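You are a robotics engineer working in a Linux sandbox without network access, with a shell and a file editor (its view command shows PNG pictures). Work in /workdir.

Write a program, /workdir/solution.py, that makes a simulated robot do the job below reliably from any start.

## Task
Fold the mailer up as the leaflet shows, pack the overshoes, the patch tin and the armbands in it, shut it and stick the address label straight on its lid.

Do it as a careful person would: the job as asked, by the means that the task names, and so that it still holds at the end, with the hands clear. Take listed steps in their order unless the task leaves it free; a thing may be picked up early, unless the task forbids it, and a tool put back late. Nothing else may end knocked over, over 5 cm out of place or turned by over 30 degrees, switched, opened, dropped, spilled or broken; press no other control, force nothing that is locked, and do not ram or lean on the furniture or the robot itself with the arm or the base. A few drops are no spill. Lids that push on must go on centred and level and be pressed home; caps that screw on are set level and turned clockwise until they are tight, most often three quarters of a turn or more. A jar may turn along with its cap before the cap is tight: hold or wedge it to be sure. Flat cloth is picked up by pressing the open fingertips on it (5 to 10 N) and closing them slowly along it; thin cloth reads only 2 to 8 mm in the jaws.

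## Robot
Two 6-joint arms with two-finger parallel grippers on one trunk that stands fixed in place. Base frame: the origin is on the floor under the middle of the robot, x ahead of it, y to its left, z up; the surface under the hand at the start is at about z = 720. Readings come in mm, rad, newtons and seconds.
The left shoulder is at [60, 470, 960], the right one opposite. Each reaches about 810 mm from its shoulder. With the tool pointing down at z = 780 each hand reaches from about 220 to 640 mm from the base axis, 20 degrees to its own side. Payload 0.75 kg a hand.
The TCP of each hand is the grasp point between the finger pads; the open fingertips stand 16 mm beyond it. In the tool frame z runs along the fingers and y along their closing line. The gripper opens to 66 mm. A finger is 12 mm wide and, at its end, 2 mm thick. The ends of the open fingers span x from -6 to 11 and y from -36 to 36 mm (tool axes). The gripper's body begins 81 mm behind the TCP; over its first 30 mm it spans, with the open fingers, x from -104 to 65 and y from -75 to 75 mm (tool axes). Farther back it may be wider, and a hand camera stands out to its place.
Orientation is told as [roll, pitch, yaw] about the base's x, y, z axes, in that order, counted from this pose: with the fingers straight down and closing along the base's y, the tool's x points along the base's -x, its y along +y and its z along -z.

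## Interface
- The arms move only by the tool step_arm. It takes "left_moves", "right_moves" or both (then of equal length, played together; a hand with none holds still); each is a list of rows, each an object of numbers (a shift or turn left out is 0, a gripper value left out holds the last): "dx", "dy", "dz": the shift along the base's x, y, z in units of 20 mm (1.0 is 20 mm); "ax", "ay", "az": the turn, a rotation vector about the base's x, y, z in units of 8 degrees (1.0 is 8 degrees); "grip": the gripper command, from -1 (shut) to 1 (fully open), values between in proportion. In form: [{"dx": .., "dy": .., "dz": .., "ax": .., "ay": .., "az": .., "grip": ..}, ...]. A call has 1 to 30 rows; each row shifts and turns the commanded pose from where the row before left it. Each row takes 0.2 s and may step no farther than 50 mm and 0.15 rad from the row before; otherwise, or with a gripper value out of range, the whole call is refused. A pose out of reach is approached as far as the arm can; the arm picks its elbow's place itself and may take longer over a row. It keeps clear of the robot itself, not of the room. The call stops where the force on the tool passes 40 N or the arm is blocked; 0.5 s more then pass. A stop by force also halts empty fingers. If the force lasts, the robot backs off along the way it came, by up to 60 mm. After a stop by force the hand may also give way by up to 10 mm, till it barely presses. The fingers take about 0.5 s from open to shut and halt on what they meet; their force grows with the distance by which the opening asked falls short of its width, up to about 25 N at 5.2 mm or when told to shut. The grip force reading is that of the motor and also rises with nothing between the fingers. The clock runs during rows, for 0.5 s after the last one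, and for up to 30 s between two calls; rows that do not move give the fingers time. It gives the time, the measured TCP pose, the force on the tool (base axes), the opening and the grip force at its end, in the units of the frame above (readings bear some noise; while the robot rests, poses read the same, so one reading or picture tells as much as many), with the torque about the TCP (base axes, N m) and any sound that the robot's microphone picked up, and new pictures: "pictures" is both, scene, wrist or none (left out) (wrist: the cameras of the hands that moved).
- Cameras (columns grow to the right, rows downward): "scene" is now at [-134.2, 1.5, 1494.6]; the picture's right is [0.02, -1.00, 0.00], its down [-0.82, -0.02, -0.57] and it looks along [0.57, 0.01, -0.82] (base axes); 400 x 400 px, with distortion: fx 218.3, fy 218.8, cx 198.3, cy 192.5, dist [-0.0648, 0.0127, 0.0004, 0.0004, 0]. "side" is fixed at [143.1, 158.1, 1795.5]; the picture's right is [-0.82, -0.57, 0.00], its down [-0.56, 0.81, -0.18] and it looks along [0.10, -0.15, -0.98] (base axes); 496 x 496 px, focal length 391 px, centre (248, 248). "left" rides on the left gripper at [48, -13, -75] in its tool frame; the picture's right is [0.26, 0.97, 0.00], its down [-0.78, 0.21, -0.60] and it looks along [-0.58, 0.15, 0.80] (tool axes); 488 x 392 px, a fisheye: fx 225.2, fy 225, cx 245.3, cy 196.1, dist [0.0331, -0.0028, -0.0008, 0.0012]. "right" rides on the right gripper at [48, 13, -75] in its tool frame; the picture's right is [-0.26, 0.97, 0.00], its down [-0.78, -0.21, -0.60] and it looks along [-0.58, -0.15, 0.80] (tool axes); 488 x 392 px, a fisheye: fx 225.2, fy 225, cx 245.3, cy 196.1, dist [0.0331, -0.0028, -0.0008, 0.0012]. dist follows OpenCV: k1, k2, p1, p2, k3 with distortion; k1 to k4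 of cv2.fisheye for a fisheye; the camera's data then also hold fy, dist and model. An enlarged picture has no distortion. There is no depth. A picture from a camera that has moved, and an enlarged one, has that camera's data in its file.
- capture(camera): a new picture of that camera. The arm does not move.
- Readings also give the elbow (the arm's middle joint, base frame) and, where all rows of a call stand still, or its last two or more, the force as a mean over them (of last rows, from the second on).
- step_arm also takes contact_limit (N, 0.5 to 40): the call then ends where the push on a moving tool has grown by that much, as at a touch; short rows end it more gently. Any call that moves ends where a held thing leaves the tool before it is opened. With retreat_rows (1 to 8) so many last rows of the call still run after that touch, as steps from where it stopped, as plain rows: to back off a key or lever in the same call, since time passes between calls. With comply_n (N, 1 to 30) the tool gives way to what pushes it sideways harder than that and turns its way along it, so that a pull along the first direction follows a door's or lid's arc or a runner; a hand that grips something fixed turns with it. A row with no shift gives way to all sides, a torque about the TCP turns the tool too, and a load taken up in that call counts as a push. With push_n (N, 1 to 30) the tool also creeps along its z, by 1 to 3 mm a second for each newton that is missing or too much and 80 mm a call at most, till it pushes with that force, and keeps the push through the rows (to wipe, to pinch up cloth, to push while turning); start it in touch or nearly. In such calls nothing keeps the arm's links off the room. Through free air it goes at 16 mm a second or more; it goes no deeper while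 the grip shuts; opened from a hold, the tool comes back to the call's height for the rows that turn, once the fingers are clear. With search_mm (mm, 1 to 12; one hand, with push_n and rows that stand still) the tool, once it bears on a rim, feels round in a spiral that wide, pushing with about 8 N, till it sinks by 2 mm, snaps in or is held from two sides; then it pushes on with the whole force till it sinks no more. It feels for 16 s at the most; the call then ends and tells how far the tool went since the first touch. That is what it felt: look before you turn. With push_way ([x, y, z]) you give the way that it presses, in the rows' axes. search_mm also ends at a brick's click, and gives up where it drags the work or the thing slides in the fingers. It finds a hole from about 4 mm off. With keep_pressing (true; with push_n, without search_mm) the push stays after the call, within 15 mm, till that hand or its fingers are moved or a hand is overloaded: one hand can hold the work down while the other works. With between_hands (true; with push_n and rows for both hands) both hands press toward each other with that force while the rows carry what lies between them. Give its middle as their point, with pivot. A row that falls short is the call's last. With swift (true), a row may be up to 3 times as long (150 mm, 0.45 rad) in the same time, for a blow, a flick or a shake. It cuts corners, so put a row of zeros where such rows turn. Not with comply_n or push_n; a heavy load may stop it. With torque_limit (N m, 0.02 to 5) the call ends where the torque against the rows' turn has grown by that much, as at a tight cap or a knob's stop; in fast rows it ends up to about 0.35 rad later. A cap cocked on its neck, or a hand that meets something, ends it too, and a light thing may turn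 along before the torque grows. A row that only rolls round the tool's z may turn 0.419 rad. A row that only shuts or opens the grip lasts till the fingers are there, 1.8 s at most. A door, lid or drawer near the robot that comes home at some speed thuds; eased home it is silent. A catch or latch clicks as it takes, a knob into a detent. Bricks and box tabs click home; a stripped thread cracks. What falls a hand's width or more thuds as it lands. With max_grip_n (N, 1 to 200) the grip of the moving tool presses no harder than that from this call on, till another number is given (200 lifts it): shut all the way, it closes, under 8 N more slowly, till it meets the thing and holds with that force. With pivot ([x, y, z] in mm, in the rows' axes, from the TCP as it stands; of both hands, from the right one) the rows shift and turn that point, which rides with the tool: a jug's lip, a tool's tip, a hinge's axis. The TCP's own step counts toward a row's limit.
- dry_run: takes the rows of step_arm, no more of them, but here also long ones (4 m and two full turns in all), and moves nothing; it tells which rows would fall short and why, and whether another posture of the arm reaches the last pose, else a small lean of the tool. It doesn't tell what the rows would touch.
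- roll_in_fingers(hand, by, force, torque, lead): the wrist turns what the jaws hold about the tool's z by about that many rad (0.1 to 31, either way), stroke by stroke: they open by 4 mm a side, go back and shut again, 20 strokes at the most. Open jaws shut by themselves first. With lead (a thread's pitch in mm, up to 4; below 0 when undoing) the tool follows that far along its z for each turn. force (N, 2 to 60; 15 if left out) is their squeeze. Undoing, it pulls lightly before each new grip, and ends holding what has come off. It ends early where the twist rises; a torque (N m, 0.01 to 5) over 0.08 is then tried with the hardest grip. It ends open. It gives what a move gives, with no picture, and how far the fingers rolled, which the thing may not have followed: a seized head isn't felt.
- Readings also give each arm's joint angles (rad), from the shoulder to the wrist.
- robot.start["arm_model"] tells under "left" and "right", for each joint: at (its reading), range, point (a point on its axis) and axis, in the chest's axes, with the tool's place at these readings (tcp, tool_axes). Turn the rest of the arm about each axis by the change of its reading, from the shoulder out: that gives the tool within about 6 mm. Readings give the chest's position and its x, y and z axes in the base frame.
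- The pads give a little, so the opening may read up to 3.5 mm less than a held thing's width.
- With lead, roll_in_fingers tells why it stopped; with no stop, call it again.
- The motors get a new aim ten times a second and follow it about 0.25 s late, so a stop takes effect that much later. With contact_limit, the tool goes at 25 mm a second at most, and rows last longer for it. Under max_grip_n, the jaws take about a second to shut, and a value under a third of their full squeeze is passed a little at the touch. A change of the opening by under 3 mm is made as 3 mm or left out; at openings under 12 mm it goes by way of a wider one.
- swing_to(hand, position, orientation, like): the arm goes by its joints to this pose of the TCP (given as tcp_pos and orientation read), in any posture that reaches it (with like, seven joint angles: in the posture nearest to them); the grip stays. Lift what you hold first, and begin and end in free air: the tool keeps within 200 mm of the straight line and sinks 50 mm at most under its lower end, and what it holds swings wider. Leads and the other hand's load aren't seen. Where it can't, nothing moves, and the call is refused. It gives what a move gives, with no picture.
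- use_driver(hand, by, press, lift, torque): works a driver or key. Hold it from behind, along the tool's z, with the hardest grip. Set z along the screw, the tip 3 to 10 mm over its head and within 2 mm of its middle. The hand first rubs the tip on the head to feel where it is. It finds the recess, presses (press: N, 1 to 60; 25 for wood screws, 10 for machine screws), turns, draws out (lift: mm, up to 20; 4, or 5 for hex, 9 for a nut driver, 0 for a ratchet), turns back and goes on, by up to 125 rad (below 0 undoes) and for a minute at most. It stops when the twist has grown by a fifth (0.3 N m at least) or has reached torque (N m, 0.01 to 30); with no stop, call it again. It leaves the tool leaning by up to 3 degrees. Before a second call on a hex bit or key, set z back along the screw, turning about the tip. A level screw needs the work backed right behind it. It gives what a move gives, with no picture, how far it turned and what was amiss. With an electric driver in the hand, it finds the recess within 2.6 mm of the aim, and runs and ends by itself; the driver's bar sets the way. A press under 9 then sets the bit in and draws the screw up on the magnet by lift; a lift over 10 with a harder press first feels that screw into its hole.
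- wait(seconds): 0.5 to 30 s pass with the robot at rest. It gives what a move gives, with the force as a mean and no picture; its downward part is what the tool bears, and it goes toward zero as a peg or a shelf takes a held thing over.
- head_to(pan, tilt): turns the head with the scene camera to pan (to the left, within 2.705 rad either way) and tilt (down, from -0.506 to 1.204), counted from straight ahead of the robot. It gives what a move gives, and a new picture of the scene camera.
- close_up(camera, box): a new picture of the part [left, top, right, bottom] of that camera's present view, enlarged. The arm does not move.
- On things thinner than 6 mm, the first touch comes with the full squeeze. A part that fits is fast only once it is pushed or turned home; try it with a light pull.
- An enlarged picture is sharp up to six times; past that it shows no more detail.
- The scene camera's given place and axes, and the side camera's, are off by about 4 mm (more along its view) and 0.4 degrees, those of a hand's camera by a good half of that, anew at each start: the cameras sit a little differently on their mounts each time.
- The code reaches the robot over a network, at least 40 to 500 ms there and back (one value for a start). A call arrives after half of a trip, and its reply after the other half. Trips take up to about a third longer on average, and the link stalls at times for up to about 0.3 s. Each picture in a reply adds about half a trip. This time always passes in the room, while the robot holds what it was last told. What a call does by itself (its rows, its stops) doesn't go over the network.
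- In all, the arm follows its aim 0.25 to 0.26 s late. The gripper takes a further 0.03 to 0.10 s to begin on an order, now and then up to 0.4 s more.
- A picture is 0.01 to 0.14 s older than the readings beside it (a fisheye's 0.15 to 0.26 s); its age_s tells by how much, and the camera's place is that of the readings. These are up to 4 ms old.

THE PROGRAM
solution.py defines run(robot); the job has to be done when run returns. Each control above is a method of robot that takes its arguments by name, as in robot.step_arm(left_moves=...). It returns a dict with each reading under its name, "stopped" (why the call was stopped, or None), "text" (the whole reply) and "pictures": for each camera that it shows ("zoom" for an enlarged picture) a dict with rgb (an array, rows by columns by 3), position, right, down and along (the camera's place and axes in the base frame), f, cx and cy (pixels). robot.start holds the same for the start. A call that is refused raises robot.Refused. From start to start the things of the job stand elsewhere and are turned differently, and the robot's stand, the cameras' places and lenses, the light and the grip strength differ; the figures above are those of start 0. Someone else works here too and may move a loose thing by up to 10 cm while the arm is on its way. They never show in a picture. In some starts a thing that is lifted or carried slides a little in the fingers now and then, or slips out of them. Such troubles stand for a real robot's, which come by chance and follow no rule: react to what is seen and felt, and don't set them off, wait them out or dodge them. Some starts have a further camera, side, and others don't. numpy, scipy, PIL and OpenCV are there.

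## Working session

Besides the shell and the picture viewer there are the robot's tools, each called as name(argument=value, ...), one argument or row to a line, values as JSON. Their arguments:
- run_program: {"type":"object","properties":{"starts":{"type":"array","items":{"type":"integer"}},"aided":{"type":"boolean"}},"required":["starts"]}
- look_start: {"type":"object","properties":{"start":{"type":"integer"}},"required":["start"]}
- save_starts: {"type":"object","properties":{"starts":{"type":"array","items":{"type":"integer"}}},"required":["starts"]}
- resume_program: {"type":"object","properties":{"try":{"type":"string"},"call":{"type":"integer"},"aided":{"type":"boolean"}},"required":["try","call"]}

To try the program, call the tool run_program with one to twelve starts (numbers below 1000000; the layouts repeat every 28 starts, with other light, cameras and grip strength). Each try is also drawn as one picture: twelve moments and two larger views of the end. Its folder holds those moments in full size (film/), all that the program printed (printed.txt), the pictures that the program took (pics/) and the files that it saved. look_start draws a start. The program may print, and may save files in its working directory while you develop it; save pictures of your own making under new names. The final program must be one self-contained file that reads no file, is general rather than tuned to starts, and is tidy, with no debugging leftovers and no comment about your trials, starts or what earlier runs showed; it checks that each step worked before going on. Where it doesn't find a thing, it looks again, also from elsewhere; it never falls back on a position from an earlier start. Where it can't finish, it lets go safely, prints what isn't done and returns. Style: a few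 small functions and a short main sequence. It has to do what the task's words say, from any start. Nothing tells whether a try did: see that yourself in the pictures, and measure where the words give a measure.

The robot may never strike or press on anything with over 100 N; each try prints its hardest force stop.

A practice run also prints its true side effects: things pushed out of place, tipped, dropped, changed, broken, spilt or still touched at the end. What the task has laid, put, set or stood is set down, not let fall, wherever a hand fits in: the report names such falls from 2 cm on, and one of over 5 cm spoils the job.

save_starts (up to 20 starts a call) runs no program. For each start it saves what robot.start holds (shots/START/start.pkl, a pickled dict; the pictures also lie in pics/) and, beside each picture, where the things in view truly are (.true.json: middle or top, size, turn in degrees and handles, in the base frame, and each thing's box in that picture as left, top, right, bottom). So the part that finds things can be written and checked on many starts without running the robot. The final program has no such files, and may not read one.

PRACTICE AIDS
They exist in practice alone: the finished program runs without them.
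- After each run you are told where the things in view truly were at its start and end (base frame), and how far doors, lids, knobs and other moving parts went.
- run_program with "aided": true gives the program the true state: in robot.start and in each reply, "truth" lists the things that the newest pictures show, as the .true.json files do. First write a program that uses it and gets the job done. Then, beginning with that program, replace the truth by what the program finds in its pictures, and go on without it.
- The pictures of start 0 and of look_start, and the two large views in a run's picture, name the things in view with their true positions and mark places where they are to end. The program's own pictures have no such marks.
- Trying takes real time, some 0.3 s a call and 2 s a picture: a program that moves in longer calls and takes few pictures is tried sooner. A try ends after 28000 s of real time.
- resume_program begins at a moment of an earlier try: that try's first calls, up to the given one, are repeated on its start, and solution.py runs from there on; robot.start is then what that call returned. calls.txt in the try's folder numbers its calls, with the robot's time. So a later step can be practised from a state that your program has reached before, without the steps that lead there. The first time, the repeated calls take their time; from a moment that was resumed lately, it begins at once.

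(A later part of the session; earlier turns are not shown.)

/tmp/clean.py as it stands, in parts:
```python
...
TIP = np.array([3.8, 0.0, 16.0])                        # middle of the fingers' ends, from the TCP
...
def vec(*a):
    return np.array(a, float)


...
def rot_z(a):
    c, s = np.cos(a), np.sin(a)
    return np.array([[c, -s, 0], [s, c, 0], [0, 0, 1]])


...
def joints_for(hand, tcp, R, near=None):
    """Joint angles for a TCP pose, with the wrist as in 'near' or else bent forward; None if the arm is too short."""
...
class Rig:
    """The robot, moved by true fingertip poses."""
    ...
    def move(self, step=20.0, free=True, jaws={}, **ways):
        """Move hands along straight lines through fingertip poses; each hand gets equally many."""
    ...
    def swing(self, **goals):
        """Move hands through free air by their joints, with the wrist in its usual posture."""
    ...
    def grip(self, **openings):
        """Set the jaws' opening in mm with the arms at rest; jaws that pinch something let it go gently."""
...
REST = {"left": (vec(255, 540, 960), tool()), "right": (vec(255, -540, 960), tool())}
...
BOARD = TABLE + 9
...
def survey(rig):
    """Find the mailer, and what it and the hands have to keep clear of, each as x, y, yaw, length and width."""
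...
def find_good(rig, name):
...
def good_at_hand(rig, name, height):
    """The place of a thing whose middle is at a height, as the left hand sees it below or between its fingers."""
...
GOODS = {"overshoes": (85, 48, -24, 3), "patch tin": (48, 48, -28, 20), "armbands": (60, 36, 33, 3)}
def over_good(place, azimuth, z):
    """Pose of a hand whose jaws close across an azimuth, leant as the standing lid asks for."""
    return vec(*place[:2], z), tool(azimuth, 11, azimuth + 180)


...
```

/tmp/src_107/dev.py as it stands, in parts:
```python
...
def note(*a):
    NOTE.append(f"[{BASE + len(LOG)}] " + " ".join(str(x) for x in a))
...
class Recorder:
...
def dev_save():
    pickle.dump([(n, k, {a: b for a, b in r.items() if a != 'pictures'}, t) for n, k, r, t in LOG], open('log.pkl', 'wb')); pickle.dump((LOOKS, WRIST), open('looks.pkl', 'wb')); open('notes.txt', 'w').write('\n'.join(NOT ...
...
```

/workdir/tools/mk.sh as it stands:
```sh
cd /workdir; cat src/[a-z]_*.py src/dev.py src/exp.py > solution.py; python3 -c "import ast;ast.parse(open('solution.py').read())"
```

```bash
cd /workdir && cat src/c_vis.py; grep -n "def hand_look" -A32 src/*.py | cut -d- -f3-; grep -n "def views_of" -A25 src/*.py | cut -d- -f3-; cat src/k_main.py
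```

```text
# ---------------------------------------------------------------- cameras and edges

AXES = ("right", "down", "along")


def project(pic, points):
    """Pixel positions of points."""
    d = np.asarray(points, float) - pic["position"]
    x, y, z = (d @ pic[k] for k in AXES)
    k = pic.get("dist")
    if pic.get("model") == "fisheye":
        r = np.hypot(x, y) + 1e-9
        t = np.arctan2(r, z)
        s = t * (1 + t**2 * (k[0] + t**2 * (k[1] + t**2 * (k[2] + t**2 * k[3])))) / r
    else:
        z = np.maximum(z, 1e-3)
        r2 = np.minimum((x * x + y * y) / (z * z), 3.0)
        s = (1.0 if k is None else 1 + r2 * (k[0] + r2 * k[1])) / z
    return np.stack([pic["cx"] + pic["f"] * s * x, pic["cy"] + pic.get("fy", pic["f"]) * s * y], -1)


def nudged(pic, by):
    """The same picture with its camera shifted (mm) and turned (degrees)."""
    R = turn(np.radians(by[3:6]))
    return {**pic, "position": pic["position"] + by[:3], **{k: R @ pic[k] for k in AXES}}


def carried(pic, pose):
    """A picture whose camera is given in the frame 'pose', with the camera in the outer frame."""
    return {**pic, "position": pose[0] + pose[1] @ pic["position"], **{k: pose[1] @ pic[k] for k in AXES}}


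def inverse(pose):
    return -pose[1].T @ pose[0], pose[1].T


def sample(image, at):
    """Image values at pixel positions; NaN outside."""
    if image.ndim == 3:
        return np.stack([sample(image[..., k], at) for k in range(image.shape[2])], -1)
    return map_coordinates(image, [at[..., 1], at[..., 0]], order=1, cval=np.nan)


def smooth(pic):
    if "smooth" not in pic:
        pic["smooth"] = cv2.GaussianBlur(np.float32(pic["rgb"] * pic.get("gains", 1)), (0, 0), 0.7)
    return pic["smooth"]


def tealness(rgb):
    """About 0.25 on the card, near 0 on grey and black things, about -0.35 on wood."""
    return (rgb[..., 1] - rgb[..., 0]) / (rgb[..., 1] + rgb[..., 0] + 12)


CARD = vec(0.55, 1, 0.91)       # the card's red, green and blue in white light


def colour_gains(pics):
    """Factors for red, green and blue that take a camera's colour cast out, from its pictures of the card."""
    rgb = np.vstack([smooth(pic).reshape(-1, 3) for pic in pics])
    own = rgb[tealness(rgb) > 0.15]
    card = np.median(own, axis=0) if len(own) > 100 else CARD
    return CARD * card[1] / card


def seek_edges(pic, points, along, outward, reach, score):
    """Search across model edges for the best step in the picture: its place, the direction searched, and success."""
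    at = project(pic, points)
    t = project(pic, points + along) - at
    n = unit(np.c_[t[:, 1], -t[:, 0]])
    n *= np.where(((project(pic, points + outward) - at) * n).sum(1) < 0, -1, 1)[:, None]
    s = np.arange(-reach - 3, reach + 3.1, 0.5)
    strip = sample(smooth(pic), at[:, None] + s[:, None] * n[:, None])
    s = s[6:-6]
    step = np.nan_to_num(score(strip[:, :-12], strip[:, 4:-8], strip[:, 8:-4], strip[:, 12:]))
    step *= 1 - 0.4 * np.abs(s) / reach
    best = step.max(1)
    weight = np.maximum(step - 0.6 * best[:, None], 0) * (np.abs(s - s[step.argmax(1), None]) < 2)
    return at + ((weight @ s) / (weight.sum(1) + 1e-9))[:, None] * n, n, best > 1


def card_to_wood(deep, inner, outer, far):
    return (tealness(inner) - tealness(outer)) / 0.1 * (tealness(deep) > 0.08) * (tealness(far) < -0.12)


def dark_to_light(deep, inner, outer, far):
    return np.linalg.norm(outer - inner, axis=-1) / 10 * (deep.max(-1) < 100) * (outer.max(-1) > inner.max(-1))


def fit_edges(views, guess, spread, reaches, score):
    """Fit parameters to edges. views(x) lists (picture, points, along, outward); spread is the guess's uncertainty.

    Gives the parameters, the square root of their information, and the count of edge points that agree."""
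    x = guess = np.array(guess, float)
    for reach in reaches:
        found = [seek_edges(*view, reach, score) for view in views(x)]

        def misfit(x):
            off = [((project(view[0], view[1][ok]) - at[ok]) * n[ok]).sum(1) for view, (at, n, ok) in zip(views(x), found)]
            return np.concatenate(off)

        for _ in range(3):
            off = misfit(x)
            slope = np.stack([(misfit(x + 0.01 * e) - off) / 0.01 for e in np.eye(len(x))], 1)
            weight = 1 / np.sqrt(1 + (off / max(0.5, reach / 5)) ** 2)
            A = np.vstack([slope * weight[:, None], np.diag(1 / np.asarray(spread, float))])
            x = x - np.linalg.lstsq(A, np.r_[off * weight, (x - guess) / spread], rcond=None)[0]
    return x, np.linalg.qr(slope * weight[:, None], mode="r"), int((np.abs(misfit(x)) < 1).sum())


def grid(middle, half, cell, z):
    """Points of a level oblong, indexed [x, y]."""
    x, y = np.meshgrid(*[np.arange(-h, h + 0.1, cell) for h in half], indexing="ij")
    return np.stack([x + middle[0], y + middle[1], np.full_like(x, z)], -1)


def colours(pic, points):
    return sample(smooth(pic), project(pic, points))


def oblong(length, width):
    return vec((1, 1), (1, -1), (-1, -1), (-1, 1)) * [length / 2, width / 2]


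def disc(radius):
    return cv2.getStructuringElement(cv2.MORPH_ELLIPSE, (2 * round(radius) + 1,) * 2)


def search(points, votes, outline, yaws, ring):
    """The place on a grid where an outline has most votes inside and fewest in a ring round it, and how well it fits."""
    cell = np.linalg.norm(points[1, 0] - points[0, 0])
    half = int((np.linalg.norm(outline, axis=1).max() + ring) / cell) + 1
    votes = np.pad(cv2.GaussianBlur(np.float32(votes), (0, 0), 0.3 * ring / cell), half)
    best = (-np.inf,)
    for yaw in yaws:
        shape = np.zeros((2 * half + 1,) * 2, np.uint8)
        corners = outline @ rot_z(np.radians(yaw))[:2, :2].T / cell + half
        cv2.fillPoly(shape, [np.int32(np.round(16 * corners[:, ::-1]))], 1, shift=4)
        pattern = np.float32(2.0 * shape - cv2.dilate(shape, disc(ring / cell)))
        match = cv2.matchTemplate(votes, pattern, cv2.TM_CCORR) / np.abs(pattern).sum()
        i, j = np.unravel_index(match.argmax(), match.shape)
        best = max(best, (match[i, j], *points[i, j, :2], yaw))
    return vec(*best[1:]), best[0]


def scene_zoom(rig, point, half):
    """An enlarged picture of the head's camera around a point, with its calibrated pose."""
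    whole = rig.scene
    u, v = project(whole, point)
    size = whole["rgb"].shape[0]
    w = np.clip(whole["f"] * half / ((point - whole["position"]) @ whole["along"]), size / 12, size / 2)
    u, v = np.clip([u, v], w, size - w)
    box = [int(round(k)) for k in (u - w, v - w, u + w, v + w)]
    pic = rig.call("close_up", camera="scene", box=box)["pictures"]["zoom"]
    return nudged({**pic, "gains": rig.gains.get("scene", 1)}, rig.scene_error)


def hand_picture(rig, hand):
    """A picture of a hand's camera, with the camera given from the fingertips in tool axes."""
    reply = rig.call("wait", seconds=0.5)
    pic = {**rig.call("capture", camera=hand)["pictures"][hand], "gains": rig.gains.get(hand, 1)}
    R = Rotation.from_euler("xyz", reply[hand + "_orientation"]).as_matrix() @ DOWN
    return carried(pic, inverse((reply[hand + "_tcp_pos"] + R @ TIP, R)))


def hand_look(rig, hand):
    """A picture of a hand's camera, with its calibrated pose and with the fingers blotted out."""
    arm = rig.arms[hand]
    pic = nudged(hand_picture(rig, hand), arm.mount)
    blot_fingers(pic, arm.gap)
    return carried(pic, arm.pose())


def blot_fingers(pic, gap):
    for s in (1, -1):
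        corners = [(x, s * (gap / 2 + y), -d) for d in range(-2, 63, 8) for x in (-6.5 - 0.36 * d, 6.5 + 0.2 * d) for y in (-1.5, 4 + 0.42 * d)]
        cv2.fillConvexPoly(smooth(pic), cv2.convexHull(np.int32(project(pic, corners))), (np.nan,) * 3)


# ---------------------------------------------------------------- the flat blank, and calibration on it

SHEET = 722.0   # height at which the flat card's edges show
HALF_CUT = [(0, -106), (5.2, -107.1), (9.1, -111.1), (11.2, -116.7), (90, -116.7), (92, -114.5), (114.7, -113),
            (139.3, -98.6), (139.3, -61.1), (135.5, -57), (156.7, -55.4), (156.8, -51.2), (223.4, -48), (223.5, -39),
            (226.4, -36.5), (226.4, -20), (223.5, -17), (223.5, 17), (226.4, 20), (226.4, 36.5), (223.5, 39),
            (223.4, 48), (156.8, 51.2), (156.7, 55.4), (135.5, 57), (139.3, 61.1), (139.3, 98.8), (114.8, 113),
            (91.7, 114.7), (90.5, 120.6), (99.4, 124.3), (108, 130), (118.2, 139.8), (127.6, 151.5), (135.6, 164),
            (135.5, 195.5), (82.8, 214.7), (82.6, 221.6), (77.2, 222), (77.1, 256.7), (75.6, 263.9), (71.7, 270.1),
            (64, 276), (55.8, 277.8)]
CUT = np.array(HALF_CUT + [(-u, v) for u, v in HALF_CUT[:0:-1]], float)
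SLOTS = [np.array([(84.1, 17.1), (84.1, 39.5), (88.8, 39.5), (88.8, 17.1)]) * [a, b] for a in (1, -1) for b in (1, -1)]


def place_of(x, y, yaw, z=TABLE):
    """Frame of the mailer: u to its right, v toward the lid, w up from the table; yaw in degrees."""
    return vec(x, y, z), rot_z(np.radians(yaw))


def rim(polygon, step=4.0, hole=False):
    """Points along a flat polygon's sides, with the sides' directions and outward normals."""
    after = np.roll(polygon, -1, 0)
    sense = np.sign((polygon[:, 0] * after[:, 1] - after[:, 0] * polygon[:, 1]).sum()) * (-1 if hole else 1)
    rows = []
    for a, b in zip(polygon, after):
        n, t = int(np.linalg.norm(b - a) / step), unit(b - a)
        rows += [[(*(a + (k + 0.5) / n * (b - a)), 0), (*t, 0), (t[1] * sense, -t[0] * sense, 0)] for k in range(n)]
    return np.array(rows).transpose(1, 0, 2)


def put(edges, pose):
    return edges[0] @ pose[1].T + pose[0], edges[1] @ pose[1].T, edges[2] @ pose[1].T


BLANK_EDGES = np.concatenate([rim(CUT)] + [rim(slot, hole=True) for slot in SLOTS], 1)


def finger_edges(gap):
    """The three straight outlines of each finger that its camera sees, from the fingertips."""
    lines = [((4.87, 2.5, 0), (8.2, 16.8, -40), (1, 1, 0)), ((4.87, 0, 0), (-9.7, 0, 0), (0, -1, 1)),
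             ((-4.84, 0, 0), (-17.9, 4.9, -50), (-1, -1, 0))]
    rows = [np.array([vec(*a) + t * vec(*d) + [0, gap / 2, 0], unit(vec(*d)), unit(vec(*n))]) * [1, s, 1]
            for s in (1, -1) for a, d, n in lines for t in np.linspace(0.15, 0.9, 7)]
    return np.array(rows).transpose(1, 0, 2)


def search_blank(pic):
    """Rough place of the flat blank in a picture, and how well it fits."""
    points = grid((400, 0), (450, 650), 5, SHEET)
    teal = tealness(colours(pic, points))
    return search(points, (teal > 0.08) * 1.0 - (teal < -0.12), CUT, range(-180, 180, 3), 15)


def fit_blank(pic, guess):
    return fit_edges(lambda x: [(pic, *put(BLANK_EDGES, place_of(*x, SHEET)))], guess, [20, 20, 8], (10, 5, 3), card_to_wood)[0]


def camera_on_blank(pics, blank, spread, reaches):
    """Pose of a camera in the blank's frame, from its pictures of the blank, and that pose's weight."""
    pics = [carried(pic, inverse(place_of(*blank, SHEET))) for pic in pics]
    x, weight, count = fit_edges(lambda x: [(nudged(pic, x), *BLANK_EDGES) for pic in pics], np.zeros(6), spread,
                                 reaches, card_to_wood)
    return (nudged(pics[0], x), weight) if count > 70 else None


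def camera_misfit(pic, blank, seen):
    pic = carried(pic, inverse(place_of(*blank, SHEET)))
    axes, seen_axes = (np.stack([p[k] for k in AXES], 1) for p in (pic, seen[0]))
    off = np.r_[pic["position"] - seen[0]["position"], np.degrees(turn_of(axes @ seen_axes.T))]
    noise = np.diag([0.3, 0.3, 0.3, 0.1, 0.1, 0.1]) ** 2 + np.linalg.inv(seen[1].T @ seen[1] + 1e-6 * np.eye(6))
    return np.linalg.solve(np.linalg.cholesky(noise), off)


def solve_errors(rig, blank, scene_pics, shots):
    """One fit of the blank's place and of the errors of both arms and all cameras. shots: (hand, q, gap, picture)."""
    scene = camera_on_blank(scene_pics, blank, [8, 8, 8, 0.8, 0.8, 0.8], (6, 3, 3))
    seen, mounts = [], {}
    for hand, arm in rig.arms.items():
        own = [(q, gap, pic) for h, q, gap, pic in shots if h == hand]
        mounts[hand] = fit_edges(lambda x: [(nudged(pic, x), *finger_edges(gap)) for _, gap, pic in own], np.zeros(6),
                                 [4, 4, 4, 0.3, 0.3, 0.3], (14, 6, 3), dark_to_light)[:2]
        for q, _, pic in own:
            fit = camera_on_blank([carried(nudged(pic, mounts[hand][0]), arm.pose(q))], blank, [15, 15, 15, 5, 5, 5],
                                  (40, 25, 12, 6, 3, 3))
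            if fit:
                seen.append((hand, q, pic, fit))
    if scene is None or any(sum(s[0] == hand for s in seen) < 4 for hand in SIDE):
        return None
    spread = np.r_[[30, 30, 10], [4, 4, 4, 0.4, 0.4, 0.4], ([1.5, 1, 1, 4, 3, 3] + [4] * 3 + [0.5] * 3 + [3] * 3 + [0.3] * 3) * 2]
    start = np.r_[blank, np.zeros(42)]

    def misfit(x):
        out = [(x - start) / spread, camera_misfit(nudged(scene_pics[0], x[3:9]), x[:3], scene)]
        for k, (hand, arm) in enumerate(rig.arms.items()):
            arm.set_errors(x[9 + 18 * k:27 + 18 * k])
            out.append(mounts[hand][1] @ (arm.mount - mounts[hand][0]) / 2)
        for hand, q, pic, fit in seen:
            arm = rig.arms[hand]
            out.append(camera_misfit(carried(nudged(pic, arm.mount), arm.pose(q)), x[:3], fit))
        return np.concatenate(out)

    x = least_squares(misfit, start, x_scale=spread, max_nfev=8).x
    x = least_squares(misfit, x, x_scale=spread, loss="soft_l1", f_scale=2, max_nfev=8).x
    left_over = np.sqrt(np.mean(misfit(x)[len(x):] ** 2))
    rig.scene_error = x[3:9]
    note("calibration", len(seen), round(left_over, 2), x[:9], "\n", x[9:27], "\n", x[27:])
    return x[:3] if left_over < 3 else None


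REST = {"left": (vec(255, 540, 960), tool()), "right": (vec(255, -540, 960), tool())}
# fingertips from the blank's middle (x, y to the hand's own side, z), and the tool's azimuth, lean and yaw
SURVEY = [((70, 170, 170), (0, 0, 0)), ((40, 130, 130), (110, 35, 60)), ((30, 90, 110), (70, 22, 110)),
          ((60, 150, 120), (120, 45, 140)), ((110, 130, 150), (10, 30, 40)), ((90, 100, 120), (60, 20, -30)),
          ((40, 170, 200), (60, 0, 70))]


def calibrate(rig, pan):
    """The blank's place, with the arms' and cameras' errors taken from pictures of it; None if they do not agree."""
    def blank_now():
        return fit_blank(scene_zoom(rig, at + R @ vec(0, 80, 0), 290), rough)

    for arm in rig.arms.values():
        arm.set_errors(np.zeros(18))
    rig.swing(**REST)
    rig.scene = rig.call("head_to", pan=pan, tilt=1.0)["pictures"]["scene"]
    rig.scene_error, rig.gains = np.zeros(6), {}
    rough, match = search_blank(scene_zoom(rig, vec(380, 0, TABLE), 480))
    note("search", rough, match)
    if match < 0.3:
        return None
    at, R = place_of(*rough)
    rig.gains["scene"] = colour_gains([scene_zoom(rig, at + R @ vec(0, 80, 0), 200)])
    blank = blank_now()
    tiles = [scene_zoom(rig, at + R @ vec(u, v, 0), 150) for u, v in ((-120, 10), (120, 10), (0, 190))]
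    shots = []
    for hand, s in SIDE.items():
        for (x, y, z), (toward, lean, yaw) in SURVEY:
            goal = vec(320 + x, 0.5 * blank[1] - s * y, TABLE + z), tool(s * toward, lean, s * yaw)
            if rig.arms[hand].solve(*goal) is not None:
                rig.swing(**{hand: goal})
                pic = hand_picture(rig, hand)
                shots.append((hand, rig.arms[hand].q, rig.arms[hand].gap, pic))
        rig.swing(**{hand: REST[hand]})
        rig.gains[hand] = colour_gains([shot[3] for shot in shots if shot[0] == hand])
    moved = np.abs(blank_now() - blank).max(); note('moved in survey', moved)
    if moved > 1.5:
        return None
    blank = solve_errors(rig, blank, tiles, shots)
    for arm in rig.arms.values():
        arm.goal = arm.pose()
    return blank


src/c_vis.py:166:def hand_look(rig, hand):
    """A picture of a hand's camera, with its calibrated pose and with the fingers blotted out."""
    arm = rig.arms[hand]
    pic = nudged(hand_picture(rig, hand), arm.mount)
    blot_fingers(pic, arm.gap)
    return carried(pic, arm.pose())


def blot_fingers(pic, gap):
    for s in (1, -1):
        corners = [(x, s * (gap / 2 + y), -d) for d in range(-2, 63, 8) for x in (-6.5 - 0.36 * d, 6.5 + 0.2 * d) for y in (-1.5, 4 + 0.42 * d)]
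        cv2.fillConvexPoly(smooth(pic), cv2.convexHull(np.int32(project(pic, corners))), (np.nan,) * 3)


# ---------------------------------------------------------------- the flat blank, and calibration on it

SHEET = 722.0   # height at which the flat card's edges show
HALF_CUT = [(0, -106), (5.2, -107.1), (9.1, -111.1), (11.2, -116.7), (90, -116.7), (92, -114.5), (114.7, -113),
            (139.3, -98.6), (139.3, -61.1), (135.5, -57), (156.7, -55.4), (156.8, -51.2), (223.4, -48), (223.5, -39),
            (226.4, -36.5), (226.4, -20), (223.5, -17), (223.5, 17), (226.4, 20), (226.4, 36.5), (223.5, 39),
            (223.4, 48), (156.8, 51.2), (156.7, 55.4), (135.5, 57), (139.3, 61.1), (139.3, 98.8), (114.8, 113),
            (91.7, 114.7), (90.5, 120.6), (99.4, 124.3), (108, 130), (118.2, 139.8), (127.6, 151.5), (135.6, 164),
            (135.5, 195.5), (82.8, 214.7), (82.6, 221.6), (77.2, 222), (77.1, 256.7), (75.6, 263.9), (71.7, 270.1),
            (64, 276), (55.8, 277.8)]
CUT = np.array(HALF_CUT + [(-u, v) for u, v in HALF_CUT[:0:-1]], float)
SLOTS = [np.array([(84.1, 17.1), (84.1, 39.5), (88.8, 39.5), (88.8, 17.1)]) * [a, b] for a in (1, -1) for b in (1, -1)]


def place_of(x, y, yaw, z=TABLE):
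    """Frame of the mailer: u to its right, v toward the lid, w up from the table; yaw in degrees."""
    return vec(x, y, z), rot_z(np.radians(yaw))


src/e_look.py:204:def views_of(rig, hand, middle, half):
    """Pictures of a part of the table: from the head, then from two places of a hand."""
    yield scene_zoom(rig, middle, half)
    for aside in (70, -70):
        rig.grip(**{hand: 66})
        rig.swing(**{hand: (middle + [-50, aside, 190], tool(0, 0, 0))})
        pic = hand_look(rig, hand)
        rig.swing(**{hand: REST[hand]})
        yield pic


def find_label(rig):
    """The place of the label on its feeder, with its free end toward the robot."""
    middle = vec(420, -330, FEEDER_TOP)
    for pic in views_of(rig, "right", middle, 290):
        place = label_in(pic, grid(middle, (230, 280), 2, FEEDER_TOP), range(-180, 0, 3))
        if place is not None:
            return place
    raise Trouble("the label is not to be seen")


def find_board(rig):
    middle = vec(430, 420, BOARD)
    pic, points = scene_zoom(rig, middle, 330), grid(middle, (280, 320), 4, BOARD)
    rgb = colours(pic, points)
    pale = cv2.morphologyEx(np.uint8(is_pale(pic, rgb)), cv2.MORPH_CLOSE, disc(9))
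# ---------------------------------------------------------------- the job

# the steps in their order: what each does, its function with its arguments, and the creases that it moves
STEPS = [
    ("stand the back wall up", (stand_back_wall,), ("back", "left wing")),
    ("stand the front wall up", (stand_front_wall,), ("front", "left front ear")),
    *[(f"fold the {hand} back ear in", (fold_back_ear, hand), (f"{hand} back ear",)) for hand in ("right", "left")],
    *[(f"fold the {hand} side", (fold_side, hand), ("front", f"{hand} front ear", f"{hand} outer", f"{hand} top"))
      for hand in ("left", "right")],
    *[(f"pack the {name}", (pack, name), ()) for name in GOODS],
    *[(f"fold the {hand} wing in", (fold_lid_side, hand), ("flap", f"{hand} wing")) for hand in ("left", "right")],
    ("shut the lid", (shut_lid,), ()),
    ("take the label", (take_label,), ()),
    ("lay the label on the lid", (lay_label,), ()),
    ("press the label on", (rub_label,), ()),
    ("see that the lid stays shut", (keep_shut,), ()),
    ("see that the label is straight", (check_label,), ())]


def withdraw(rig):
    """Let go of the card and take both hands to rest, the more open one first."""
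    for hand in sorted(SIDE, key=lambda hand: -rig.arms[hand].gap // 12):
        arm = rig.arms[hand]
        tip, axes = arm.pose()
        if tip[2] < TABLE + 180 or axes[2, 2] > -0.8:
            try:
                rig.work(**{hand: arm.pose()})
                if 0.8 < arm.gap < 60 and hand not in rig.taken:
                    rig.grip(**{hand: 66 if tip[2] < TABLE + 30 else max(36, arm.opening)})
                rig.work(step=10, **{hand: [shifted(backed(arm.pose(), back), vec(0, 0, up)) for back, up in ((35, 5), (50, 70))]})
            except Trouble:
                pass
        rig.swing(**{hand: REST[hand]})


def attempt(rig, words, step, creases):
    """Do a step; if it goes wrong, let go, see how things stand and do what is left of it."""
    for again in range(4):
        try:
            if again:
                withdraw(rig)
                look(rig, *creases)
            return step[0](rig, *step[1:])
        except Trouble as why:
            print(f"Trying to {words}: {why}."); note('AGAIN', caller_of(why), why)
    raise Trouble("it did not work in four tries")


def give_up(rig):
    """Put back what a hand still carries, and leave the work alone."""
    try:
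        withdraw(rig)
        for hand, pose in list(rig.taken.items()):
            rig.swing(**{hand: shifted(pose, vec(0, 0, 90))})
            rig.work(**{hand: shifted(pose, vec(0, 0, 2))})
            rig.grip(**{hand: 66 if hand == "left" else 20})
            del rig.taken[hand]
            withdraw(rig)
    except Trouble as why:
        print(f"Could not withdraw: {why}.")


def main(robot):
    rig, left = Rig(robot), list(STEPS)
    try:
        survey(rig); checkpoint(rig, 'survey')
        while left:
            attempt(rig, *left[0])
            left.pop(0); checkpoint(rig, f's{len(STEPS) - len(left)}')
        withdraw(rig)
        print("The mailer is folded, packed, shut and labelled.")
    except Exception as why:
        note(traceback.format_exc())
        give_up(rig)
        print(f"Stopped: {why}. Not done: " + "; ".join(words for words, _, _ in left) + ".")
```

```bash
cd /workdir && cat tools/goodset.py tools/goodtest.py tools/lib0.py tools/final.py tools/ed.py; ls -la /tmp/goodset.pkl; ls runs/*/looks.pkl | wc -l; grep -n "def wood_level" -A14 src/*.py | cut -d- -f3-; grep -n "def is_pale" -A8 src/*.py | cut -d- -f3-; grep -n "def is_wood" -A8 src/*.py | cut -d- -f3-; cp -r src /tmp/src_110; nproc
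```

```text
exec(open('/workdir/tools/off.py').read())
from PIL import Image
out=[]
for f in sorted(glob.glob('/workdir/runs/*/looks.pkl')):
    d=f[:-10]; run=d.split('/')[-1]
    if int(run[:3])<91: continue
    W=pickle.load(open(f,'rb'))
    F=sorted(glob.glob(d+'/pics/*.png')); im=lambda f: {'rgb':np.array(Image.open(f).convert('RGB'))}
    if not os.path.exists(d+'/cp_survey.pkl') or run[:3]=='098': continue
    G={'s':colour_gains([im([f for f in F if 'zoom' in f][1])]),'h':colour_gains([im(f) for f in F if '_left' in f][1:8])}
    for w in W[1]:
        if w[0] in ('overshoes','patch tin','armbands') and len(w)==5:
            g=1 if 'gains' in w[1] else G['h' if 'model' in w[1] else 's']
            w[1]['smooth']=(w[1]['smooth']*g).astype(np.float16)
            out.append((run,)+tuple(w))
print(len(out)); pickle.dump(out,open('/tmp/goodset.pkl','wb'))
exec(open('/workdir/tools/off.py').read())
import os
if os.path.exists('/tmp/newgood.py'): exec(open('/tmp/newgood.py').read())
S=pickle.load(open('/tmp/goodset.pkl','rb')); rows=[]
for run,name,pic,fr,gap,old in S:
    if name!=sys.argv[1]: continue
    if pic.get('smooth') is None: pic.pop('smooth',None)
    else: pic['smooth']=pic['smooth'].astype(np.float32)
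    if fr is None:
        middle=vec(420,300,BOARD+8); place,match=good_in(name,pic,grid(middle,(270,390),2,middle[2]),range(0,180,6)); fr=(np.zeros(3),np.eye(3)); pts=grid(old,(80,70),2,middle[2]); c=old[:2]
    else:
        place,match=good_in(name,pic,grid((0,0),(100,80),2,0),range(-90,90,2),fr); pts=grid((0,0),(80,70),2,0); c=np.zeros(2)
    rows.append((match,run,pic,fr,pts,c,place,old,gap))
print(*[f"{m:.2f}" for m in sorted(r[0] for r in rows)[:20]])
key=(lambda r:r[0]) if len(sys.argv)<3 else (lambda r:-np.linalg.norm(r[6][:2]-r[7][:2]))
rows.sort(key=key); ims=[]
for match,run,pic,fr,pts,c,place,old,gap in rows[:24]:
    rgb=colours(pic,pts@fr[1].T+fr[0]); a=cv2.resize(np.nan_to_num(rgb).astype(np.uint8),None,fx=2,fy=2); m=cv2.resize(np.dstack([np.uint8(is_good(sys.argv[1],pic,rgb))*255]*3),None,fx=2,fy=2,interpolation=0)
    P=oblong(*GOODS[sys.argv[1]][:2])@rot_z(np.radians(place[2]))[:2,:2].T+place[:2]-c+[80,70]
    cv2.polylines(a,[np.int32(P[:,::-1]+1)],True,(255,0,255),1); t=np.hstack([a,m]); cv2.putText(t,f'{run[:3]} {run[9:]} {match:.2f} {(place-old)[:2].round()}',(2,12),0,0.4,(255,255,0)); ims.append(t)
cv2.imwrite('/tmp/a.png',np.vstack([np.hstack(ims[k:k+4]) for k in range(0,24,4)])[...,::-1])
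import numpy as np, pickle, time
from scipy.spatial.transform import Rotation as Rot
R0=np.diag([-1.,1,-1])
def ori2R(o): return Rot.from_euler('xyz',o).as_matrix()@R0
def R2ori(R): return Rot.from_matrix(R@R0).as_euler('xyz')
def eul(r,p,y): return ori2R(np.radians([r,p,y]))
np.set_printoptions(precision=1,suppress=True,linewidth=200)
LOG=[]
class Rig:
    def __init__(s,robot):
        s.r=robot; s.last=robot.start
        s.cmd={h:s.read(h) for h in('left','right')}
        s.grip={'left':1.,'right':1.}
    def read(s,h): return np.array(s.last[h+'_tcp_pos']),ori2R(s.last[h+'_orientation'])
    def call(s,name,**kw):
        t=time.time()
        r=getattr(s.r,name)(**kw)
        if 'left_tcp_pos' in r: s.last=r
        LOG.append((name,kw,{k:v for k,v in r.items()},time.time()-t))
        return r
    def move(s,step=25,turn=0.12,n=None,**kw):
        goals={h:kw.pop(h) for h in('left','right') if h in kw}
        N=n or 1
        D={}
        for h,g in goals.items():
            p,R=s.cmd[h]
            d=np.array(g[0],float)-p; w=Rot.from_matrix(g[1]@R.T).as_rotvec()
            D[h]=d,w
            N=max(N,int(np.ceil(np.linalg.norm(d)/step)),int(np.ceil(np.linalg.norm(w)/turn)))
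            if len(g)>2: s.grip[h]=g[2]
        done=0
        while done<N:
            k=min(30,N-done); done+=k
            a={h+'_moves':[dict(zip(('dx','dy','dz','ax','ay','az','grip'),map(float,np.r_[d/N/20,np.degrees(w)/N/8,s.grip[h]])))]*k for h,(d,w) in D.items()}
            r=s.call('step_arm',**a,**kw)
            if r['stopped']: print('STOPPED',r['stopped']); break
        for h,g in goals.items():
            s.cmd[h]=np.array(g[0],float),g[1]
            p,R=s.read(h)
            print(h,'goal',s.cmd[h][0],'err',p-s.cmd[h][0],'rot err',np.degrees(Rot.from_matrix(R@g[1].T).as_rotvec()),'F',r[h+'_force'])
        return r
    def zoom(s,cam,pic,p,half):
        d=np.array(p)-pic['position']; z=d@pic['along']
        u=pic['cx']+pic['f']*(d@pic['right'])/z; v=pic['cy']+pic['f']*(d@pic['down'])/z
        w=pic['f']*half/z
        return s.call('close_up',camera=cam,box=[int(u-w),int(v-w),int(u+w),int(v+w)])
def save(): pickle.dump(LOG,open('log.pkl','wb'))
def rx(a): c,s=np.cos(a),np.sin(a); return np.array([[1,0,0],[0,c,-s],[0,s,c]])
def ry(a): c,s=np.cos(a),np.sin(a); return np.array([[c,0,s],[0,1,0],[-s,0,c]])
def rz(a): c,s=np.cos(a),np.sin(a); return np.array([[c,-s,0],[s,c,0],[0,0,1]])
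SG={'right':1,'left':-1}
TOOL=np.array([[0,0,1],[0,1,0],[-1,0,0.]])
def joints(r,h): return np.delete(np.array(r[h+'_joint angles']),2)
def fk(h,q,full=False):
    s=SG[h]; S=np.array([60,-470*s,960.])
    A=rz(s*q[0]); B=A@ry(q[1]); E=S+B@[60,0,300]; C=B@ry(q[2]-np.pi/2); W=E+C@[300,0,0]
    D=C@rx(s*q[3]); F=D@ry(q[4]); G=F@rx(s*q[5]); R=G@TOOL; p=W+199.7*G[:,0]
    if full: return p,R,np.array([S,S,E,W,W,W]),np.array([s*A[:,2],A[:,1],A[:,1],s*C[:,0],D[:,1],s*G[:,0]])
    return p,R
def gravity(h,q):
    p,R,O,A=fk(h,q,True); S,E,W=O[0],O[2],O[3]
    com=[(2,0.79,S+0.68*(E-S)),(3,0.32,E+0.35*(W-E)),(4,0.41,E+0.85*(W-E)),(5,0.12,W+45*R[:,2]),(6,0.55,W+100*R[:,2]-8*R[:,0])]
    return np.array([sum(np.cross(c-O[j],[0,0,-9.81*m])@A[j] for k,m,c in com if k>j)/1000 for j in range(6)])
def jac(h,q):
    p,R,O,A=fk(h,q,True)
    return np.vstack([np.cross(A,p-O).T,A.T])
LIM=np.array([[-3.054,3.054],[-1.815,1.2217],[0.035,3.106],[-3.054,3.054],[-1.8326,2.199],[-3.054,3.054]])
def ik(h,p,R,near):
    s=SG[h]; G=R@TOOL.T; w=np.asarray(p)-199.7*G[:,0]-[60,-470*s,960]
    a=np.arctan2(w[1],w[0]); r=np.hypot(w[0],w[1]); d=np.hypot(r,w[2]); L=np.hypot(60,300)
    if d>L+300-0.5: return None
    q2=np.pi/2-np.arctan2(w[2],r)-np.arccos((L*L+d*d-300**2)/(2*L*d))-np.arctan2(60,300)
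    q3=np.pi-np.arccos((L*L+300**2-d*d)/(2*L*300))+np.arctan2(60,300)
    M=(rz(a)@ry(q2+q3-np.pi/2)).T@G
    best=None
    for g in(1,-1):
        q=np.array([s*a,q2,q3,s*np.arctan2(g*M[1,0],-g*M[2,0]),g*np.arccos(np.clip(M[0,0],-1,1)),s*np.arctan2(g*M[0,1],g*M[0,2])])
        if best is None or np.abs(q-near)[3:].sum()<np.abs(best-near)[3:].sum(): best=q
    return best
def tool(az,tilt,spin=0):
    return rz(np.radians(az))@ry(np.radians(-tilt))@R0@rz(np.radians(spin))
"""build the clean single file: python3 tools/final.py [out]"""
import ast, glob, re, sys
HOOKS = ('note', 'rep', 'seen', 'checkpoint', 'label_truth', 'WRIST.append')
src = "\n\n\n".join(open(f).read().strip("\n") for f in sorted(glob.glob('/workdir/src/[a-z]_*.py'))) + "\n"
head = open('/workdir/src/head.txt').read()
tree = ast.parse(src); lines = src.split("\n")
hits = [n for n in ast.walk(tree) if isinstance(n, ast.Expr) and isinstance(n.value, ast.Call) and ast.unparse(n.value.func) in HOOKS]
for n in sorted(hits, key=lambda n: (-n.lineno, -n.col_offset)):
    assert n.lineno == n.end_lineno
    l = lines[n.lineno - 1]; a, b = l[:n.col_offset], l[n.end_col_offset:]
    assert not b.strip(), l
    lines[n.lineno - 1] = a.rstrip().rstrip(';') if a.strip() else "@@DROP"
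out = head + "\n".join(l for l in lines if l != "@@DROP").replace("def main(robot)", "def run(robot)")
tree = ast.parse(out)
import builtins
defined = {n.name for n in ast.walk(tree) if isinstance(n, (ast.FunctionDef, ast.ClassDef))} | {n.id for n in ast.walk(tree) if isinstance(n, ast.Name) and isinstance(n.ctx, ast.Store)} \
    | {n.arg for n in ast.walk(tree) if isinstance(n, ast.arg)} | {(a.asname or a.name) for n in ast.walk(tree) if isinstance(n, (ast.Import, ast.ImportFrom)) for a in n.names} \
    | {n.name for n in ast.walk(tree) if isinstance(n, ast.ExceptHandler)} | set(dir(builtins))
used = {n.id for n in ast.walk(tree) if isinstance(n, ast.Name) and isinstance(n.ctx, ast.Load)} | {n.attr for n in ast.walk(tree) if isinstance(n, ast.Attribute)}
print('undefined:', {n.id for n in ast.walk(tree) if isinstance(n, ast.Name)} - defined)
print('unused:', sorted(n for n in defined - used - set(dir(builtins)) if n not in ('_', '__init__', 'run', None)))
for f in ast.walk(tree):
    if isinstance(f, ast.FunctionDef):
        st = {n.id for n in ast.walk(f) if isinstance(n, ast.Name) and isinstance(n.ctx, ast.Store)} | {a.arg for a in f.args.args}
        ld = {n.id for n in ast.walk(f) if isinstance(n, ast.Name) and isinstance(n.ctx, ast.Load)}
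        if st - ld - {'_', 'self'}: print('  unused local in', f.name, st - ld - {'_', 'self'})
print(len(out.split("\n")), 'lines; longest', max(map(len, out.split("\n"))))
open(sys.argv[1] if len(sys.argv) > 1 else '/workdir/solution.py', 'w').write(out)
def sub(f,*pairs):
    p=f'/workdir/src/{f}.py'; s=open(p).read()
    for a,b in zip(pairs[::2],pairs[1::2]):
        assert s.count(a)==1,(f,a,s.count(a)); s=s.replace(a,b)
    open(p,'w').write(s)
def cut(f,a,b,new):
    p=f'/workdir/src/{f}.py'; s=open(p).read(); i=s.index(a); j=s.index(b,i+1) if b else len(s)
    open(p,'w').write(s[:i]+new+s[j:])
-rw-r--r-- 1 agent agent 350216768 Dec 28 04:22 /tmp/goodset.pkl
112
src/e_look.py:39:def wood_level(pic):
    """How bright the table is in a picture."""
    rgb = smooth(pic)
    return np.percentile(np.r_[rgb[tealness(rgb) < -0.2][:, 0], 150], 60)


def is_tray(rig):
    return rig.angle("right inner") > 80


def card_in(rig, pic):
    """Where a picture shows card, and where it tells anything: not on the black arms or the leaflet's drawings."""
    rgb, near = smooth(pic), np.ones((5, 5))
    teal, green = tealness(rgb), rgb[..., 1] - rgb[..., 0]
    card = np.uint8(teal > 0.07)
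src/e_look.py:173:def is_pale(pic, rgb):
    return (np.abs(tealness(rgb) + 0.03) < 0.09) & (rgb[..., 2] > 0.75 * wood_level(pic))


def over_deck(pic, points):
    """Which points the head's camera sees over the deck."""
    ray, edge = points - pic["position"], DECK - pic["position"]
    return ray[..., 0] * edge[2] < (edge[0] + 8) * ray[..., 2]

src/e_look.py:169:def is_wood(rgb):
    return tealness(rgb) < -0.14


def is_pale(pic, rgb):
    return (np.abs(tealness(rgb) + 0.03) < 0.09) & (rgb[..., 2] > 0.75 * wood_level(pic))


def over_deck(pic, points):
2
```

```bash
cd /workdir && cat > src/exp.py <<'E'
def run(robot):
    rig = Rig(Recorder(robot))
    try:
        survey(rig)
        for name in GOODS:
            rig.swing(**REST)
            place = find_good(rig, name)
            rig.grip(left=66)
            for azimuth in (place[2] + np.arange(0, 360, 90 if name == "patch tin" else 180)):
                p, R = over_good(place, azimuth, BOARD + 50)
                if joints_for("left", p - R @ TIP, R) is None: continue
                try:
                    rig.swing(left=over_good(place, azimuth, BOARD + 130))
                    for a, b in ([(0, 0), (25, 0), (25, 15), (25, -15), (0, -15), (0, 15), (-25, 15), (-25, 0), (-25, -15), (50, 0), (-50, 0)] if name == "overshoes" else [(0, 0), (20, 12), (-20, -12), (40, 0), (-40, 0)]):
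                        d = rot_z(np.radians(azimuth))[:2, :2] @ vec(a, b)
                        rig.move(left=over_good(place[:2] + d, azimuth, BOARD + 50))
                        try: good_at_hand(rig, name, BOARD + 8)
                        except Trouble: pass
                    rig.move(left=over_good(place, azimuth, BOARD + 130))
                except Trouble as e: note('skip', e)
    finally: dev_save()
E
sh tools/mk.sh; cat tools/off.py | head -20
```

```text
import sys,pickle,glob,numpy as np,itertools
src=''.join(open(f).read()+'\n' for f in sorted(glob.glob('/workdir/src/[a-z]_*.py'))+['/workdir/src/dev.py']); exec(src)
def mkrig(blank,angles={}):
    class R: start=pickle.load(open('/workdir/shots/9/start.pkl','rb'))
    rig=Rig(R); rig.blank=vec(*blank); rig.angles=dict(angles); return rig
def clear(rig,poses,gaps,fingers=True,skip=(),n=4,only=None,things=()):
    qs={h:rig.arms[h].solve(*p[:2]) for h,p in poses.items()}
    c=clearances({h:p[:2] for h,p in poses.items()},gaps,qs,panel_poses(place_of(*rig.blank),rig.angles),things=things,fingers=fingers,only=only)
    return [(round(d),w) for d,w in c if not any(s in w for s in skip)][:n]
def ik(rig,h,p):
    q=rig.arms[h].solve(*p[:2])
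    return None if q is None else (np.round(q,2).tolist(), round(np.degrees(apart(rig.arms[h].pose(q),p)[1])))
```

run_program(
  starts=[2016,2044],
)

```text
start 2016: the program ran to its end; ended at 294 s after 239 calls; force stops 0; side effects: none; picture: runs/111_start2016/film.png
truly, at the start (base frame, mm): mailer middle [258.0, 1.0, 721.0], turned -108.0 degrees; overshoes middle [443.0, 278.0, 737.0], turned -86.0 degrees; mailer inside top [262.0, 0.0, 723.0], turned -108.0 degrees; patch tin middle [421.0, 375.0, 737.0], turned -170.0 degrees; armbands middle [418.0, 454.0, 737.0], turned -165.0 degrees; address label middle [341.0, -360.0, 795.0], turned -108.0 degrees; small order board middle [428.0, 361.0, 724.0], turned -170.0 degrees; mailer back wall middle [339.0, -25.0, 721.0], turned to -0.0 degrees (shut 90.0, open 0.0); mailer left inner wall middle [318.0, 186.0, 721.0], turned to 0.0 degrees (shut 90.0, open 0.0); mailer lid middle [419.0, -51.0, 721.0], turned to -0.0 degrees (shut 90.0, open 0.0); mailer right back ear middle [303.0, -133.0, 721.0], turned to 0.0 degrees (shut 90.0, open 0.0); mailer right lid wing middle [387.0, -151.0, 721.0], turned to 0.0 degrees (shut 90.0, open 0.0); mailer left wall top middle [308.0, 153.0, 721.0], turned to 0.0 degrees (shut 90.0, open 0.0); mailer right outer wall middle [219.0, -117.0, 721.0], turned to -0.0 degrees (shut 90.0, open 0.0); mailer tuck flap middle [495.0, -76.0, 721.0], turned to -0.0 degrees (shut 90.0, open 0.0); mailer left back ear middle [373.0, 83.0, 721.0], turned to 0.0 degrees (shut 90.0, open 0.0)
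truly, at the end (base frame, mm): mailer middle [258.0, 1.0, 721.0], turned -108.0 degrees; overshoes middle [443.0, 278.0, 737.0], turned -86.0 degrees; mailer inside top [262.0, 0.0, 723.0], turned -108.0 degrees; patch tin middle [421.0, 375.0, 737.0], turned -170.0 degrees; armbands middle [418.0, 454.0, 737.0], turned -165.0 degrees; address label middle [341.0, -360.0, 795.0], turned -108.0 degrees; small order board middle [428.0, 361.0, 724.0], turned -170.0 degrees; label feeder middle [381.0, -373.0, 757.0], turned -108.0 degrees; mailer left inner wall middle [318.0, 186.0, 721.0], turned to 0.0 degrees (shut 90.0, open 0.0); mailer left wall top middle [308.0, 153.0, 721.0], turned to 0.0 degrees (shut 90.0, open 0.0); mailer left outer wall middle [297.0, 120.0, 721.0], turned to -0.0 degrees (shut 90.0, open 0.0); mailer left back ear middle [373.0, 83.0, 721.0], turned to 0.0 degrees (shut 90.0, open 0.0); mailer left front ear middle [213.0, 136.0, 721.0], turned to -0.0 degrees (shut 90.0, open 0.0); mailer left lid wing middle [452.0, 49.0, 721.0], turned to 0.0 degrees (shut 90.0, open 0.0); mailer right inner wall middle [198.0, -183.0, 721.0], turned to 0.0 degrees (shut 90.0, open 0.0)
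truly, parts that move: mailer back wall turns from 90 (shut) to 0 (open) degrees: -0 at the start, -0 to -0 on the way, -0 at the end; mailer left inner wall turns from 90 (shut) to 0 (open) degrees: 0 at the start, 0 to 0 on the way, 0 at the end; mailer lid turns from 90 (shut) to 0 (open) degrees: -0 at the start, -0 to -0 on the way, -0 at the end; mailer right back ear turns from 90 (shut) to 0 (open) degrees: 0 at the start, 0 to 0 on the way, 0 at the end; mailer right lid wing turns from 90 (shut) to 0 (open) degrees: 0 at the start, 0 to 0 on the way, 0 at the end; mailer left wall top turns from 90 (shut) to 0 (open) degrees: 0 at the start, 0 to 0 on the way, 0 at the end; mailer right outer wall turns from 90 (shut) to 0 (open) degrees: -0 at the start, -0 to -0 on the way, -0 at the end; mailer tuck flap turns from 90 (shut) to 0 (open) degrees: -0 at the start, -0 to -0 on the way, -0 at the end

start 2044: the program ran to its end; ended at 293 s after 239 calls; force stops 0; side effects: none; picture: runs/111_start2044/film.png
truly, at the start (base frame, mm): mailer middle [258.0, 2.0, 721.0], turned -108.0 degrees; overshoes middle [443.0, 278.0, 737.0], turned -86.0 degrees; mailer inside top [262.0, 0.0, 723.0], turned -108.0 degrees; patch tin middle [421.0, 376.0, 737.0], turned -170.0 degrees; armbands middle [418.0, 454.0, 737.0], turned -165.0 degrees; address label middle [341.0, -360.0, 795.0], turned -108.0 degrees; mailer back wall middle [339.0, -25.0, 721.0], turned to -0.0 degrees (shut 90.0, open 0.0); mailer lid middle [419.0, -51.0, 721.0], turned to -0.0 degrees (shut 90.0, open 0.0); mailer right back ear middle [303.0, -133.0, 721.0], turned to 0.0 degrees (shut 90.0, open 0.0); mailer right lid wing middle [387.0, -151.0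, 721.0], turned to 0.0 degrees (shut 90.0, open 0.0); mailer left back ear middle [373.0, 84.0, 721.0], turned to 0.0 degrees (shut 90.0, open 0.0); mailer right outer wall middle [219.0, -117.0, 721.0], turned to -0.0 degrees (shut 90.0, open 0.0); mailer tuck flap middle [495.0, -76.0, 721.0], turned to -0.0 degrees (shut 90.0, open 0.0); mailer left lid wing middle [452.0, 49.0, 721.0], turned to 0.0 degrees (shut 90.0, open 0.0); mailer right wall top middle [208.0, -150.0, 721.0], turned to 0.0 degrees (shut 90.0, open 0.0); mailer left outer wall middle [297.0, 120.0, 721.0], turned to -0.0 degrees (shut 90.0, open 0.0)
truly, at the end (base frame, mm): mailer middle [258.0, 2.0, 721.0], turned -108.0 degrees; overshoes middle [443.0, 278.0, 737.0], turned -86.0 degrees; mailer inside top [262.0, 0.0, 723.0], turned -108.0 degrees; patch tin middle [421.0, 376.0, 737.0], turned -170.0 degrees; armbands middle [387.0, 450.0, 737.0], turned -165.0 degrees; address label middle [341.0, -360.0, 795.0], turned -108.0 degrees; small order board middle [428.0, 362.0, 724.0], turned -170.0 degrees; label feeder middle [382.0, -373.0, 757.0], turned -108.0 degrees; mailer left inner wall middle [318.0, 186.0, 721.0], turned to 0.0 degrees (shut 90.0, open 0.0); mailer left wall top middle [308.0, 154.0, 721.0], turned to 0.0 degrees (shut 90.0, open 0.0); mailer left outer wall middle [297.0, 120.0, 721.0], turned to -0.0 degrees (shut 90.0, open 0.0); mailer left front ear middle [213.0, 136.0, 721.0], turned to -0.0 degrees (shut 90.0, open 0.0); mailer left back ear middle [373.0, 84.0, 721.0], turned to 0.0 degrees (shut 90.0, open 0.0); mailer left lid wing middle [452.0, 49.0, 721.0], turned to 0.0 degrees (shut 90.0, open 0.0); mailer right inner wall middle [198.0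, -183.0, 721.0], turned to 0.0 degrees (shut 90.0, open 0.0)
truly, parts that move: mailer back wall turns from 90 (shut) to 0 (open) degrees: -0 at the start, -0 to -0 on the way, -0 at the end; mailer lid turns from 90 (shut) to 0 (open) degrees: -0 at the start, -0 to -0 on the way, -0 at the end; mailer right back ear turns from 90 (shut) to 0 (open) degrees: 0 at the start, 0 to 0 on the way, 0 at the end; mailer right lid wing turns from 90 (shut) to 0 (open) degrees: 0 at the start, 0 to 0 on the way, 0 at the end; mailer left back ear turns from 90 (shut) to 0 (open) degrees: 0 at the start, 0 to 0 on the way, 0 at the end; mailer right outer wall turns from 90 (shut) to 0 (open) degrees: -0 at the start, -0 to -0 on the way, -0 at the end; mailer tuck flap turns from 90 (shut) to 0 (open) degrees: -0 at the start, -0 to -0 on the way, -0 at the end; mailer left lid wing turns from 90 (shut) to 0 (open) degrees: 0 at the start, 0 to 0 on the way, 0 at the end
```

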